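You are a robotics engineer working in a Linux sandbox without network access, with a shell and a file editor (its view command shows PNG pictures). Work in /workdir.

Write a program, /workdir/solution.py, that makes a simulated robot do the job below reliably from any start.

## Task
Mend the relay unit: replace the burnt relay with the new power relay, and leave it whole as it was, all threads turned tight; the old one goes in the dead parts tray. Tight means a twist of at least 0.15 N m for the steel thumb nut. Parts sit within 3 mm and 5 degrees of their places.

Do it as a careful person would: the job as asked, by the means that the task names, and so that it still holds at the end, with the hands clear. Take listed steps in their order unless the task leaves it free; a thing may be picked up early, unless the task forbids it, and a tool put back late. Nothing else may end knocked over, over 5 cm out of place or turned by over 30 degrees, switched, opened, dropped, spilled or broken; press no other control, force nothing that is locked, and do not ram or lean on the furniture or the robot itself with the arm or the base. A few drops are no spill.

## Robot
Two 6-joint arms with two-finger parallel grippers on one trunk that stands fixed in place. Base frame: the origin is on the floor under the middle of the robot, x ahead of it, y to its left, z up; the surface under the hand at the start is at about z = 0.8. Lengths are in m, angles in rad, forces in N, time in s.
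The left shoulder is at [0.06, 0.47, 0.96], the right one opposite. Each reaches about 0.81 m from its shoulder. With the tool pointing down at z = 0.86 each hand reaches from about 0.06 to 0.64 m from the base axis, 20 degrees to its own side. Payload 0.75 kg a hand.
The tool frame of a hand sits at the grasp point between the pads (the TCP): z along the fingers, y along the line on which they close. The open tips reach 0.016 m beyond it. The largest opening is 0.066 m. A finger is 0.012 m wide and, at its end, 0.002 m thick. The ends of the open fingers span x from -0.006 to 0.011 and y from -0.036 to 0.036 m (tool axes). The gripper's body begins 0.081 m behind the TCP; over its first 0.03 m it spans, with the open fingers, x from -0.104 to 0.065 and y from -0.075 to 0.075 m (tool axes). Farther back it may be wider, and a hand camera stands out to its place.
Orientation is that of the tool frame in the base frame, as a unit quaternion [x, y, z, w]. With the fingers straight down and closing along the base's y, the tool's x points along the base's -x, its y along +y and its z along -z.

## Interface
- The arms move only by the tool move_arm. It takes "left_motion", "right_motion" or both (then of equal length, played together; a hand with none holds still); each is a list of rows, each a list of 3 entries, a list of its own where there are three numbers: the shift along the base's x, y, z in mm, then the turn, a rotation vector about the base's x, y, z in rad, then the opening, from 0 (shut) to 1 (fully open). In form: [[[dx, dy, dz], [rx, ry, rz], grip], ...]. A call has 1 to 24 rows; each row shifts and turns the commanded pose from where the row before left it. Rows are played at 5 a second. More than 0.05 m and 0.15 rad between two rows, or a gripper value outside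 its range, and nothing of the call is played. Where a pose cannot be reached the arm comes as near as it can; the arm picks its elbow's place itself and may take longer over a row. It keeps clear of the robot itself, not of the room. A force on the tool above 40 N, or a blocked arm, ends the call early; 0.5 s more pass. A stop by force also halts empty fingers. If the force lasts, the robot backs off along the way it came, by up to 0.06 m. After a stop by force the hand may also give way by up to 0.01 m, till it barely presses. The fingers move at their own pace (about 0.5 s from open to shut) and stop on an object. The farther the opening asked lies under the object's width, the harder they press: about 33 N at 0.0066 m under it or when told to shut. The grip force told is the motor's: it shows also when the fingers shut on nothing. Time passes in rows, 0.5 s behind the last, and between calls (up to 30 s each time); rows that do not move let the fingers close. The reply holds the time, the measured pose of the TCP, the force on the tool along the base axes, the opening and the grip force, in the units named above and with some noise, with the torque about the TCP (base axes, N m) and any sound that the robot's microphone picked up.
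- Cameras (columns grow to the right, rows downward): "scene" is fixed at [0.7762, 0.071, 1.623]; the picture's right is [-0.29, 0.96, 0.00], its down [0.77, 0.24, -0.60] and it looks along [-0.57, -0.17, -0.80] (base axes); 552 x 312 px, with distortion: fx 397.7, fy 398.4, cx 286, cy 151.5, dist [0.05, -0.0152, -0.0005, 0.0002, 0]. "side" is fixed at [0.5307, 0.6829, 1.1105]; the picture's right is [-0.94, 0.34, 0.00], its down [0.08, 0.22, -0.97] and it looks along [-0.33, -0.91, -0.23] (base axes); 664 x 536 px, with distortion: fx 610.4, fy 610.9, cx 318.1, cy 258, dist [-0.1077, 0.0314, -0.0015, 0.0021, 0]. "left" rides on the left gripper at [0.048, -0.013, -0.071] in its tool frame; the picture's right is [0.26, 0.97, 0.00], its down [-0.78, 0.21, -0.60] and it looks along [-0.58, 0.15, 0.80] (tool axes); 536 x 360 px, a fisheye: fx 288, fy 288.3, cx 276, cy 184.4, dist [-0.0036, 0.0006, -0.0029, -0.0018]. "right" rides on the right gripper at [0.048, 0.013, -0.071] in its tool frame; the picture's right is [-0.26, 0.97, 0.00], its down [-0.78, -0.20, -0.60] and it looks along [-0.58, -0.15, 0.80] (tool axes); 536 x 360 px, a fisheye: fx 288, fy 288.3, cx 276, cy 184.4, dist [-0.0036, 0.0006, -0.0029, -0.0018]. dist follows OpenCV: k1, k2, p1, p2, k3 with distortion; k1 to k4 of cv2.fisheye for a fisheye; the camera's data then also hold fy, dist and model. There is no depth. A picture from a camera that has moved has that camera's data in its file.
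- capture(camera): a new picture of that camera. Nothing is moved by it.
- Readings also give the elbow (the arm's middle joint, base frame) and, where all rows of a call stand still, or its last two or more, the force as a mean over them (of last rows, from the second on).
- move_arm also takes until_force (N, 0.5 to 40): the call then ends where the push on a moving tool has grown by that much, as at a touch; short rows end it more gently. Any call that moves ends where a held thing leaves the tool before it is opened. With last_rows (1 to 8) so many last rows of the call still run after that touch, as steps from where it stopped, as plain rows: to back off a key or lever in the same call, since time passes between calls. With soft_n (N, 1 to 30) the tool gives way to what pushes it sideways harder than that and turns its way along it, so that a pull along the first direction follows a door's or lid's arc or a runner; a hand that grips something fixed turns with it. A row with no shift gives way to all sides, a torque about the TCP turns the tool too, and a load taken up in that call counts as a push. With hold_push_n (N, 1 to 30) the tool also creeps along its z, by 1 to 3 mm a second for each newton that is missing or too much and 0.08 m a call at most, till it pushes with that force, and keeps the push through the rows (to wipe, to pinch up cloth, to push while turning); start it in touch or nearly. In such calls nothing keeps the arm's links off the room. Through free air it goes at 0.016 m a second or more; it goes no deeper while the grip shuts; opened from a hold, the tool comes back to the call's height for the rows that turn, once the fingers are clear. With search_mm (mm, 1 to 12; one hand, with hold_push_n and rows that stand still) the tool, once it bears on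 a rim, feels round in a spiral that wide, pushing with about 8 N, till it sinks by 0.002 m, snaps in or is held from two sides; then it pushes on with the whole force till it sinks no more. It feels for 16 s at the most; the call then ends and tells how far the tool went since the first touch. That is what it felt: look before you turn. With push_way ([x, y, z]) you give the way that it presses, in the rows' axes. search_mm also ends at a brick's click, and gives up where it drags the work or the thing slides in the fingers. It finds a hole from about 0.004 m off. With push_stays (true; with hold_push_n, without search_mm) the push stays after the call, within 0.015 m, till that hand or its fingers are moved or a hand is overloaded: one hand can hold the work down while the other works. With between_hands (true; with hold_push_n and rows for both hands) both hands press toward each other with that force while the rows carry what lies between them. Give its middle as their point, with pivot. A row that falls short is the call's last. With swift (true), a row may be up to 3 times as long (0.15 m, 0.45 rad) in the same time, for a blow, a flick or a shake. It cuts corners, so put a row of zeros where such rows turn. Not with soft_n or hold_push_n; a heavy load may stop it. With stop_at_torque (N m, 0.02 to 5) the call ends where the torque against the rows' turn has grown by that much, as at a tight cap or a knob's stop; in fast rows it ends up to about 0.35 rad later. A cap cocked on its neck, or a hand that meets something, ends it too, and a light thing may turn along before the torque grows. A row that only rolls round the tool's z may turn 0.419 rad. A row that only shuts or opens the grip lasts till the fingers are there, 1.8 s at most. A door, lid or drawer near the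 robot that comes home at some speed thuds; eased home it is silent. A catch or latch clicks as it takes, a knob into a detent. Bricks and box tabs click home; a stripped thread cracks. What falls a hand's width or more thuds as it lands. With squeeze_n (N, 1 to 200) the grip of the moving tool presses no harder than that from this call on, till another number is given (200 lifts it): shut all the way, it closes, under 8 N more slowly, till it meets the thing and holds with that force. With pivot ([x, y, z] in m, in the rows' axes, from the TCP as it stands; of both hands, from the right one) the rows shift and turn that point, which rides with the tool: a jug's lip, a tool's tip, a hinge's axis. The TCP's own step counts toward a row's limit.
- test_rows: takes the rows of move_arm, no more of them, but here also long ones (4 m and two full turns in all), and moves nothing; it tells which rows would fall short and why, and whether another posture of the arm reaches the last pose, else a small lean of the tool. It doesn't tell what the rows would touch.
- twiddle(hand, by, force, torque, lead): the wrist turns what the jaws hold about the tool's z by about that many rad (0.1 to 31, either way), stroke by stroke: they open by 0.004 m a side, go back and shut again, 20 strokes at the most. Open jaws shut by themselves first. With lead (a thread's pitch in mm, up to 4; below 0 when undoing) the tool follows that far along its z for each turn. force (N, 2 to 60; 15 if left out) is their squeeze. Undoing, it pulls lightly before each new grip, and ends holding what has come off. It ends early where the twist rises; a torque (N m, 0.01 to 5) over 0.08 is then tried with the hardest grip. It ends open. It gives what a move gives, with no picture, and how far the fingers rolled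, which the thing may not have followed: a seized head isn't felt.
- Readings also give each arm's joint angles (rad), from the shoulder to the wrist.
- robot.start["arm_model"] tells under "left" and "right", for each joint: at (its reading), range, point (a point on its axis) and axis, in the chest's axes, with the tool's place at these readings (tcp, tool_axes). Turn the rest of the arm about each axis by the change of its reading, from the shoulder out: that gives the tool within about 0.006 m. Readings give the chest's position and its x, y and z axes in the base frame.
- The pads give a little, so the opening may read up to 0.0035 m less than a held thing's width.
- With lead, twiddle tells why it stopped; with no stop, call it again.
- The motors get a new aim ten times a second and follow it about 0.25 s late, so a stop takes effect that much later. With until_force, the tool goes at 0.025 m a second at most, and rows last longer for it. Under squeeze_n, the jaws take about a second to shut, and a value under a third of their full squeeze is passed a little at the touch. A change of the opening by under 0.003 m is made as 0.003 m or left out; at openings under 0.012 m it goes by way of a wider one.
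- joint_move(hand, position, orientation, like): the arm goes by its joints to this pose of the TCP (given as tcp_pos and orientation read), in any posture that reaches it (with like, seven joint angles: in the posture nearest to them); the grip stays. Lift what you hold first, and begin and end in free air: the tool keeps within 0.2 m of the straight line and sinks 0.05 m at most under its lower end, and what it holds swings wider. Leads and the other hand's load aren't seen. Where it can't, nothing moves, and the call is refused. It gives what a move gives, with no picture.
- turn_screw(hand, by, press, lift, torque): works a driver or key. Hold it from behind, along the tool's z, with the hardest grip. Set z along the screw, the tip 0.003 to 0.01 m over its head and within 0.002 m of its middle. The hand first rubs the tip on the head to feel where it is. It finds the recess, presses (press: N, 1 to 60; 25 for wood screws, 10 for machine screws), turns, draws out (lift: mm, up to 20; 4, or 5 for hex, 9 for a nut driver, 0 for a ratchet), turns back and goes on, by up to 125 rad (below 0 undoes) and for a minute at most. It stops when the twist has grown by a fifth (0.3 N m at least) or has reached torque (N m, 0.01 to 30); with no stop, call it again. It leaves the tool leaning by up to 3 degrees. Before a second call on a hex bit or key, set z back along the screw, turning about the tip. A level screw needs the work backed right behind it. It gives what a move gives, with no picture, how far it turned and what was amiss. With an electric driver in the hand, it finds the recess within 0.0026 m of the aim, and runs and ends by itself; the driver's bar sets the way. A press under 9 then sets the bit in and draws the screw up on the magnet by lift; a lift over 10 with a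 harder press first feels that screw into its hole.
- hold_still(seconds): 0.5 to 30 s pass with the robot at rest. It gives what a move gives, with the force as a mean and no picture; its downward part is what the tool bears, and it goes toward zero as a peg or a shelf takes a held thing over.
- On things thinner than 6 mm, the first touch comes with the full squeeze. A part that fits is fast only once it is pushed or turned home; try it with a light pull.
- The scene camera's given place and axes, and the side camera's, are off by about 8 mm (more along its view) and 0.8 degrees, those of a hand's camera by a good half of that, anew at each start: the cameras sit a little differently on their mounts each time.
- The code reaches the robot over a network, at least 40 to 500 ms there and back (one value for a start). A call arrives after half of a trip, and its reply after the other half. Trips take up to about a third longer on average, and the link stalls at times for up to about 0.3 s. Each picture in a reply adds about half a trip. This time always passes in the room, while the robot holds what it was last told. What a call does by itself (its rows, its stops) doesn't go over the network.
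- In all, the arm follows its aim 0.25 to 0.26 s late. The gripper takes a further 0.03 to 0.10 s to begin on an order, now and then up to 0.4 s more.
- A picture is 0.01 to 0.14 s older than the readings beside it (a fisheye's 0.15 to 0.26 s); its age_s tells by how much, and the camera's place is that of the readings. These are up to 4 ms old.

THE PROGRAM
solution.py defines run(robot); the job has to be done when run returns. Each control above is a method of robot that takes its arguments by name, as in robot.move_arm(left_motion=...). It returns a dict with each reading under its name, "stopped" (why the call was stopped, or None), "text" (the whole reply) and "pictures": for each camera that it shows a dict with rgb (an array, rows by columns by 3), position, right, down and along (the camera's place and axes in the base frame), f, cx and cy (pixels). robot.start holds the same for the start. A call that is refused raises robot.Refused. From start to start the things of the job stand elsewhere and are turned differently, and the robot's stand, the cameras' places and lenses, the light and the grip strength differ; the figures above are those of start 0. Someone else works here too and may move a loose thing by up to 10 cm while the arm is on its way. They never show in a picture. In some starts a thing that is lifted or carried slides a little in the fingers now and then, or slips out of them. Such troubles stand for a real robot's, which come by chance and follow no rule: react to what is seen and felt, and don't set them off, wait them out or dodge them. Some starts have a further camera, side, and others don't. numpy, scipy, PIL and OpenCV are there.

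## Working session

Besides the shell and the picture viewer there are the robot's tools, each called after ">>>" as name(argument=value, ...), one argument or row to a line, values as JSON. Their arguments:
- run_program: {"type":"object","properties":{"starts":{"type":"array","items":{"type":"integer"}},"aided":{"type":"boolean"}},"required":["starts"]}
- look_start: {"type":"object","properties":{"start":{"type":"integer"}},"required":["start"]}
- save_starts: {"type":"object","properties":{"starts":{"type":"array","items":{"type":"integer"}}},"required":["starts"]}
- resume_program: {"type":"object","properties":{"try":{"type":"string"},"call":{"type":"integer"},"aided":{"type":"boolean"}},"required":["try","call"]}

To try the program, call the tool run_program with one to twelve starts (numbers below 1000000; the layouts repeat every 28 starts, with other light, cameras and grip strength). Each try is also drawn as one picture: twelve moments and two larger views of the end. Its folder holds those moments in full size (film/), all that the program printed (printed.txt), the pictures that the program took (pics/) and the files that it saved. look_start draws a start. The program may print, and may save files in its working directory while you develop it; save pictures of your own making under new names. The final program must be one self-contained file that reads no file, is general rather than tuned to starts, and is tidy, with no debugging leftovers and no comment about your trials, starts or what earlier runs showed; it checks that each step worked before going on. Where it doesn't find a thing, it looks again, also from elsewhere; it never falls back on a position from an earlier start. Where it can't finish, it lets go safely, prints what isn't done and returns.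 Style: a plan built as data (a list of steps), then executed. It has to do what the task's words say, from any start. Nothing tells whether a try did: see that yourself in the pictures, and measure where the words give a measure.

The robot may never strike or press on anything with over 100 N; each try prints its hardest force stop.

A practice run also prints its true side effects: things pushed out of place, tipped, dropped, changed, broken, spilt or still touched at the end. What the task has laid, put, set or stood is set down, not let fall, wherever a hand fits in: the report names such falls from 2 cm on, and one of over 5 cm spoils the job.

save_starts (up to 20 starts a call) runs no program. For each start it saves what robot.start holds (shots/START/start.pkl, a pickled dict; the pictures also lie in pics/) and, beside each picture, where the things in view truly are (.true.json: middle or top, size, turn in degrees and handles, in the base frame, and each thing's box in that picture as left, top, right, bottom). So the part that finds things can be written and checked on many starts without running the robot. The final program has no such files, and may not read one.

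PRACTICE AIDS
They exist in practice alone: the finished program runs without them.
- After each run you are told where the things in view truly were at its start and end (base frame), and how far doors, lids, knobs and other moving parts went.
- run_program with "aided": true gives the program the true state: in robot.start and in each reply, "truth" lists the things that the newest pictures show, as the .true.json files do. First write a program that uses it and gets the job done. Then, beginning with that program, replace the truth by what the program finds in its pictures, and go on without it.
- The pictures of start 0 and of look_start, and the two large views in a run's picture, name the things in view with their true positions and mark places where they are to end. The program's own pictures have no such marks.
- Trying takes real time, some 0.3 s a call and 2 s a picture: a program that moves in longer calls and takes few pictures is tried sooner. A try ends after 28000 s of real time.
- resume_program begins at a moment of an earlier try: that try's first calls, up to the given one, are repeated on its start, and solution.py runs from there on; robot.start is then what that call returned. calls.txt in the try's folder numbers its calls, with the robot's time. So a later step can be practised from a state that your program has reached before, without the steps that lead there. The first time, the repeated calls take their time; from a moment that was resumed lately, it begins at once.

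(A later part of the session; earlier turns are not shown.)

```bash
cd /workdir; cat src/b_vision2.py; cat src/c_arm.py; cat src/d_cal.py
```

```text
RELAY_MIDDLE = shift(z=0.029)


def relay_skin():
    """Patches of the new relay's surface about its middle: place, normal times area, paint."""
    patches = []
    for low, high, count in (((-14, -12, 14.2), (14, 12, 45), (6, 6, 7)), ((-14, -12, 9), (14, 12, 14.2), (6, 6, 2))):
        cell = np.subtract(high, low) / count
        for index in np.ndindex(*count):
            for axis in range(3):
                for side, last in ((-1, 0), (1, count[axis] - 1)):
                    normal = np.eye(3)[axis] * side
                    point = low + (np.add(index, 0.5) + normal / 2) * cell
                    if index[axis] == last and abs(point[2] - 14.2) > 0.1:
                        label = point[2] > 44.9 and abs(point[0]) < 10 and abs(point[1]) < 9
                        paint = 1 if label else 2 if point[2] < 14.2 else 0
                        patches.append(np.r_[point * MM, normal * cell.prod() / cell[axis], paint])
    patches = np.array(patches)
    return apply(inv(RELAY_MIDDLE), patches[:, :3]), patches[:, 3:6], patches[:, 6].astype(int)


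def relay_blob(picture, near, radius):
    """The pixels of the orange patch of a relay's size that lies nearest to a place; or None."""
    if not picture.inside(picture.pixels(near), -40):
        return None
    found = []
    for blob in blobs(picture.orange(), 25):
        place = picture.on_level(blob.mean(0), near[2])[0]
        area = len(blob) * (norm(place - picture.pose[:3, 3]) / picture.focal[0] / MM) ** 2
        if 300 < area < 2000 and norm(place - near) < radius:
            found.append((norm(place - near), blob))
    return min(found, key=lambda item: item[0])[1] if found else None


def meeting_point(eyes, rays, near):
    """The point nearest to some rays, drawn faintly toward a guess."""
    across = np.eye(3) - rays[:, :, None] * rays[:, None]
    pull = 0.002 * np.eye(3)
    return np.linalg.solve(across.sum(0) + pull, np.einsum("nij,nj->i", across, eyes) + pull @ near)


def paint_maps(picture, blob):
    """How well each pixel suits the relay's orange case, its label and its black foot."""
    warm, _, light = picture.hues(0.4)
    hull = cv2.fillConvexPoly(np.zeros(warm.shape, np.uint8), cv2.convexHull(blob.astype(np.int32)), 1)
    lead = picture.smooth[..., 0] - picture.smooth[..., 2] * np.exp(picture.grey[0] - picture.grey[2])
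    orange = picture.orange() & grown(hull, 2) & (lead > 0.35 * cv2.dilate(lead, np.ones((3, 3))))
    dark = light < np.median(picture.pick(light, blob)) - 0.8
    label = np.where(orange | dark | ~grown(hull, 1), -1, 2)
    foot = np.where(orange, -1, np.where(dark, np.clip(3 * warm + 1.2, 0, 0.8), -0.4))
    maps = np.dstack([orange * 2 - 1, label, foot]) * ~picture.hidden[..., None]
    return cv2.GaussianBlur(maps.astype(np.float32), (0, 0), 1.2)


def match_relay(views, near):
    """The new relay's pose, however it lies, from (picture, orange blob) pairs."""
    points, normals, paint = relay_skin()
    maps = [paint_maps(picture, blob) for picture, blob in views]
    eyes = np.array([picture.pose[:3, 3] for picture, _ in views])

    def locate(pixels):
        rays = [picture.pose[:3, :3] @ picture.rays(p)[0] for (picture, _), p in zip(views, pixels)]
        return meeting_point(eyes, np.array(rays), near)

    def merit(turns, place):
        total, middles = 0, []
        for (picture, blob), suits, eye in zip(views, maps, eyes):
            lens = (picture.pixels(place + np.eye(3) * MM) - picture.pixels(place)) / MM
            sight = turns.transpose(0, 2, 1) @ (eye - place)
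            area = np.maximum(sight @ normals.T - (points * normals).sum(1), 0) / norm(eye - place)
            spread = points @ turns.transpose(0, 2, 1) @ lens / (1 - sight @ points.T / (sight[0] @ sight[0]))[..., None]
            orange = area * (paint == 0) + 1e-6
            middles.append(blob.mean(0) - np.einsum("np,npk->nk", orange, spread) / orange.sum(1)[:, None])
            index = np.clip(np.rint(spread + middles[-1][:, None]).astype(int), 0, picture.size - 1)
            total = total + (area * suits[index[..., 1], index[..., 0], paint]).sum(1) / 1000
        return total / len(views), np.array(middles)

    place, chance = locate([blob.mean(0) for _, blob in views]), np.random.default_rng(0)
    turns = Rotation.random(6000, random_state=0).as_matrix()
    place = locate(np.median(merit(turns[:200], place)[1], 1))
    turns = turns[np.argsort(-merit(turns, place)[0])[:100]]
    for stride in (0.14, 0.1, 0.07, 0.05, 0.03, 0.02):
        tries = rot(chance.normal(0, stride, (30, 3)) * (np.arange(30) > 0)[:, None]) @ turns[:, None]
        merits, middles = merit(tries.reshape(-1, 3, 3), place)
        turns = tries[np.arange(len(turns)), merits.reshape(-1, 30).argmax(1)]
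        best = merits.argmax()
        place = locate(middles[:, best])
    rivals = np.abs(tries.reshape(-1, 3, 3)[:, :, 2] @ tries.reshape(-1, 3, 3)[best, :, 2] - 1) > 0.3
    return pose(tries.reshape(-1, 3, 3)[best], place) @ inv(RELAY_MIDDLE), merits[best], merits[rivals].max(initial=0)


class Bench:
    """A map of where the pictures show bare bench."""

    CELL = 0.005

    def __init__(self):
        self.cells = np.mgrid[0.1:0.7:self.CELL, -0.95:0.95:self.CELL, BENCH:BENCH:1j][..., 0].transpose(1, 2, 0)
        self.votes = np.zeros(self.cells.shape[:2])

    def add(self, picture):
        """The newest picture counts most."""
        warm, green, light = (cv2.medianBlur(hue.astype(np.float32), 5) for hue in picture.hues(1.2))
        blue = (warm < -0.2) & (np.abs(green) < 0.1) & ~picture.hidden
        if blue.mean() < 0.02:
            return
        bare = blue & (light < np.median(light[blue]) + 0.55)
        sight = apply(inv(picture.pose), self.cells)
        pixels = picture.project(sight)
        seen = picture.inside(pixels, 12) & (unit(sight)[..., 2] > 0.55) & (norm(sight, axis=2) < 1.3)
        self.votes = np.where(seen, 0.5 * self.votes + picture.pick(bare, pixels) - 0.45, self.votes)

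    def room(self):
        """For each cell, the distance to anything that is not bare bench."""
        bare = cv2.medianBlur((self.votes > 0).astype(np.uint8), 3)
        return cv2.distanceTransform(np.pad(bare, 1), cv2.DIST_L2, 5)[1:-1, 1:-1] * self.CELL

# ---------------------------------------------------------------- arms

class Arm:
    """One arm, moved by true poses: joint offsets and friction are made up for."""

    JOINTS = [0, 1, 3, 4, 5, 6]
    HAND, REACH = 0.2, 0.598
    SLACK = np.array([4.0, 0.0, 8.0, 3.6, 3.2, 4.0]) * 1e-3

    def __init__(self, link, hand):
        self.link, self.hand = link, hand
        start = link.reply
        model = start["arm_model"][hand]
        chest = np.array(start["chest position"])
        self.zero = np.array(model["at"])[self.JOINTS]
        self.points = np.array(model["point"])[self.JOINTS] + chest
        self.axes = unit(np.array(model["axis"])[self.JOINTS])
        self.limits = np.array(model["range"])[self.JOINTS]
        self.home = pose(rot(rotvec(np.array(model["tool_axes"]).T)), model["tcp"] + chest)
        self.shoulder = self.points[1]
        self.offsets, self.bias = np.zeros(6), np.eye(4)
        self.lag = np.zeros(6)
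        self.grip = 1.0
        self.axis = self.read_pose()[:3, 2]
        self.read_mount = inv(self.read_pose()) @ camera_pose(start["pictures"][hand])
        self.mount = self.read_mount.copy()

    def read(self, name):
        return np.array(self.link.reply[self.hand + "_" + name])

    def read_pose(self):
        return pose(Rotation.from_quat(self.read("orientation")).as_matrix(), self.read("tcp_pos"))

    @property
    def width(self):
        return float(self.read("gripper_width"))

    def chain(self, q):
        """Tool pose and Jacobian at these joint angles."""
        T, points, axes = np.eye(4), np.zeros((6, 3)), np.zeros((6, 3))
        for j, R in enumerate(rot(self.axes * (q - self.zero)[:, None])):
            points[j], axes[j] = apply(T, self.points[j]), T[:3, :3] @ self.axes[j]
            T = T @ pose(R, self.points[j] - R @ self.points[j])
        T = T @ self.home
        return T, np.c_[np.cross(axes, T[:3, 3] - points), axes].T

    def solve(self, T, q):
        """Joint angles near q for a tool pose, and what they fall short by."""
        for _ in range(40):
            now, J = self.chain(q)
            error = gap(now, T)
            if np.abs(error).max() < 1e-5:
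                break
            step = np.linalg.solve(J.T @ J + 1e-5 * np.eye(6), J.T @ error)
            q = q + step * min(1.0, 0.4 / np.abs(step).max())
        return q, np.abs(error).max()

    def joints(self, read_pose=None):
        seed = self.read("joint angles")[self.JOINTS]
        return self.solve(self.read_pose() if read_pose is None else read_pose, seed)[0]

    def tool_at(self, q):
        """The tool's true pose at these joint readings."""
        return self.bias @ self.chain(q + self.offsets)[0]

    def readings_at(self, T, q):
        """The joint readings, near q, at which the tool truly has this pose."""
        return self.solve(inv(self.bias) @ T, q + self.offsets)[0] - self.offsets

    @property
    def tool(self):
        return self.tool_at(self.joints())

    def slack(self, T):
        """Half the dead band of each joint; the shoulder's grows with its load."""
        slack = self.SLACK.copy()
        slack[1] = 0.0013 + 0.0215 * norm((T[:3, 3] - self.shoulder)[:2])
        return slack

    def bearing(self, point):
        """Direction from the shoulder to a point, seen from above."""
        return np.arctan2(point[1] - self.shoulder[1], point[0] - self.shoulder[0])

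    def stretch(self, T):
        return norm(apply(inv(self.bias) @ T, [0, 0, -self.HAND]) - self.shoulder)

    def leaned(self, T, pivot=None, axis=None):
        """This pose, leaned about the pivot just enough to bring it within reach."""
        pivot = shift(*(T[:3, 3] if pivot is None else pivot))
        inward = spin(self.bearing(T[:3, 3]))[:, 1] * -1
        axis = inward if axis is None else axis * np.sign(axis @ inward)
        for angle in np.arange(0, 0.8, 0.005):
            leaned = pivot @ pose(rot(axis * angle)) @ inv(pivot) @ T
            if self.stretch(leaned) < self.REACH:
                return leaned
        raise Trouble(f"the {self.hand} hand does not reach there")

    def roll_at(self, T):
        """The wrist's roll at this pose."""
        seed = np.array([self.zero[0], 0, 1.2, 0, 1.3, 0])
        turned = self.bearing(T[:3, 3]) - self.bearing(self.home[:3, 3])
        seed[0] += turned * self.axes[0, 2]
        seed[5] = rotvec(self.chain(seed)[0][:3, :3].T @ T[:3, :3])[2]
        return wrap(self.readings_at(T, seed)[5])

    def route(self, goal, step, detour=0.0):
        """Poses and joint readings along the straight line, unwinding the wrist if need be."""
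        q, start = self.joints(), self.tool
        way, swing = goal[:3, 3] - start[:3, 3], swing_to(start[:3, 2], goal[:3, 2])
        roll = rotvec((rot(swing) @ start[:3, :3]).T @ goal[:3, :3])[2] + detour
        count = int(max(norm(way) / step, np.hypot(norm(swing), roll) / 0.125)) + 1
        route = []
        for share in np.arange(1, count + 1) / count:
            T = moved(start, np.r_[way, swing] * share) @ pose(spin(roll * share))
            q = self.readings_at(T, q)
            route.append((T, q))
        if abs(q[5]) > np.pi and not detour:
            return self.route(goal, step, wrap(q[5]) - q[5])
        return route

    def follow(self, goal, step=0.025, **options):
        """Moves once along the straight line to a true pose."""
        route, q = self.route(goal, step), self.joints()
        lag, aims, count = self.lag, [q + self.lag], len(route)
        for T, joints in route:
            last, q = q, joints
            lag = np.clip(lag + 10 * (q - last), -self.slack(T), self.slack(T))
            aims.append(q + lag)
        poses = [self.chain(aim)[0] for aim in aims]
        steps = [gap(a, b) for a, b in zip(poses, poses[1:])]
        steps[-1:] = [steps[-1] * 0.65, steps[-1] * 0.35] if count > 1 else steps[-1:]
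        reply = self.play(steps + [np.zeros(6)], **options)
        self.note_lag(lag, q - self.joints(), self.slack(goal))
        return reply

    def slide(self, way, step=0.025, **options):
        """Shifts the tool without a turn of its aim, which is the steadier kind of move."""
        q = self.joints()
        T, J = self.chain(q + self.offsets)
        slack, to_joints = self.slack(T), inv(J)[:, :3]
        count = int(norm(way) / step) + 1
        aims = np.outer(np.arange(1, count + 1) / count, way)
        wanted = aims.copy()
        for _ in range(200):
            lags = self.lag + aims @ to_joints.T
            aims += 0.3 * (wanted - (lags - np.clip(lags, -slack, slack)) @ J[:3].T)
        steps = np.diff(np.vstack([np.zeros(3), aims, aims[-1]]), axis=0)
        reply = self.play(np.c_[steps, 0 * steps], **options)
        lag = np.clip(lags[-1], -slack, slack)
        self.note_lag(lag, q + lags[-1] - lag - self.joints(), slack)
        return reply

    def note_lag(self, lag, short, slack):
        """Keeps where each joint rests in its dead band; one that was dragged is at the edge."""
        dragged = np.abs(lag) > 0.99 * slack
        self.lag = np.clip(lag + np.where(dragged, 0.2, 1.0) * short, -slack, slack)

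    def go(self, goal, within=0.004, **options):
        """Moves to a true pose and corrects until the tool is that near to it."""
        self.follow(goal, **options)
        for _ in range(2):
            if within < 0.004 and norm(gap(self.tool, goal)[3:]) > 0.012:
                self.follow(goal)
        return self.settle(goal[:3, 3], within)

    def settle(self, point, within):
        for _ in range(10):
            way = point - self.tool[:3, 3]
            if norm(way * [1, 1, 0.5]) < within:
                break
            self.slide(way)
        return norm(point - self.tool[:3, 3])

    def set_grip(self, width, **options):
        self.grip = float(np.clip(width / 0.066, 0, 1))
        return self.play(np.zeros((2, 6)), **options)

    def shoot(self, masked=True):
        """A picture of the hand's camera, with its true place and the fingers masked."""
        shot = Picture(self.link.robot.capture(camera=self.hand)["pictures"][self.hand])
        shot.joints = self.joints(shot.pose @ inv(self.read_mount))
        shot.width = self.width
        return self.place(shot) if masked else shot

    def place(self, shot):
        shot.pose = self.tool_at(shot.joints) @ self.mount
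        shot.hidden = finger_mask(shot, self.mount, shot.width, 3)
        shot.balance(shot.smooth[~grown(~shot.hidden, 12)])
        return shot

    def rolls(self, angle, rise=0.0, pace=0.4):
        """Steps that roll the wrist alone, by this angle about the tool's z."""
        count = int(abs(angle) / pace) + 1
        return [np.r_[UP * rise, self.axis * angle] / count] * count

    def find_axis(self, end):
        """Rolls half a turn, up to this wrist angle, to learn the axis of the commanded pose."""
        self.axis = self.read_pose()[:3, 2]
        self.play(self.rolls(end - np.sign(end) * np.pi - self.joints()[5]))
        before = self.read_pose()[:3, 2]
        self.play(self.rolls(np.sign(end) * np.pi))
        self.axis = unit(self.axis + (self.read_pose()[:3, 2] - before) / 2)

    def play(self, steps, **options):
        rows = []
        for step in steps:
            turn = 0.41 if norm(np.cross(step[3:], self.axis)) < 1e-6 else 0.145
            parts = int(max(norm(step[:3]) / 0.048, norm(step[3:]) / turn)) + 1
            rows += [[(step[:3] / parts / MM).tolist(), (step[3:] / parts).tolist(), self.grip]] * parts
            self.axis = rot(step[3:]) @ self.axis
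        for first in range(0, len(rows), 24):
            motion = {self.hand + "_motion": rows[first:first + 24]}
            reply = self.link.call("move_arm", **motion, **options)
            if reply["stopped"]:
                self.axis = self.read_pose()[:3, 2]
                break
        return reply


class Link:
    """The line to the robot; it keeps the newest readings."""

    def __init__(self, robot):
        self.robot, self.reply = robot, robot.start

    def call(self, control, **arguments):
        self.reply = getattr(self.robot, control)(**arguments)
        return self.reply

    def overview(self, camera):
        """A picture of a fixed camera, balanced on the robot's grey plinth."""
        picture = Picture(self.robot.capture(camera=camera)["pictures"][camera])
        plinth = picture.pixels(np.mgrid[0.02:0.18:9j, -0.35:0.35:30j, 0.83:0.83:1j].reshape(3, -1).T)
        picture.balance(picture.colours(plinth[picture.inside(plinth)]))
        return picture



def calibrate(arm, mount, sightings, anchor):
    """Fits the joint offsets and the camera's turn to sightings of the standing unit.

    A sighting is (joint readings, the unit's pose in the camera's frame).
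    Returns the unit's pose and how far off each sighting is, in standard errors.
    """
    tips, top = shift(0.004, 0, 0.008), shift(z=0.07)
    spread = [0.01, 0.006, 0.006, 0.05, 0.03, 0.05] + [0.0003] * 3 + [0.005] * 3 + [0.03, 0.03, 0.03]

    def unpack(x):
        return (x[:6], tips @ moved(np.eye(4), x[6:12]) @ inv(tips) @ mount,
                anchor @ pose(spin(x[14]), [x[12], x[13], 0]))

    def misses(x):
        offsets, new_mount, place = unpack(x)
        rows = [gap(place @ top, arm.chain(q + offsets)[0] @ new_mount @ seen @ top)
                / ([0.0007] * 3 + [0.004] * 3) for q, seen in sightings]
        return np.r_[np.ravel(rows), x / spread]

    x = np.r_[arm.offsets, np.zeros(9)]
    result = least_squares(misses, x, loss="soft_l1", x_scale=0.01, max_nfev=25)
    arm.offsets, arm.mount, place = unpack(result.x)
    return place, np.abs(result.fun[:-15]).reshape(-1, 6).max(1)


def learn_arm(arm, shots, shape, anchor):
    """Calibrates an arm on its pictures of the closed unit; returns the unit's pose."""
    mount, score = find_mount(shots, arm.read_mount)
    if score < 0.6:
        raise Trouble(f"the {arm.hand} camera does not show the fingers clearly")
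    arm.mount, arm.bias, place = mount, np.eye(4), anchor
    for rough in (True, False):
        sightings = []
        for shot in map(arm.place, shots):
            guesses = [inv(shot.pose) @ place]
            for _ in range(2 if rough else 1):
                guesses.append(align_cover(shot, guesses[-1]))
            fit = best_fit(shape, [(shot, np.eye(4))], guesses, [0.02] * 3 + [0.2] * 3, (10, 6, 4, 2.5, 2))
            if fit.score > 0.65:
                sightings.append((shot.joints, fit.pose))
        if len(sightings) < (2 if rough else 4):
            raise Trouble(f"the {arm.hand} camera does not show the unit where it was")
        place, errors = calibrate(arm, mount, sightings, anchor)
    while errors.max() > 4:
        if len(sightings) == 4:
            raise Trouble(f"the {arm.hand} camera's views of the unit disagree")
        del sightings[errors.argmax()]
        place, errors = calibrate(arm, mount, sightings, anchor)
    arm.errors = errors
    return place
```

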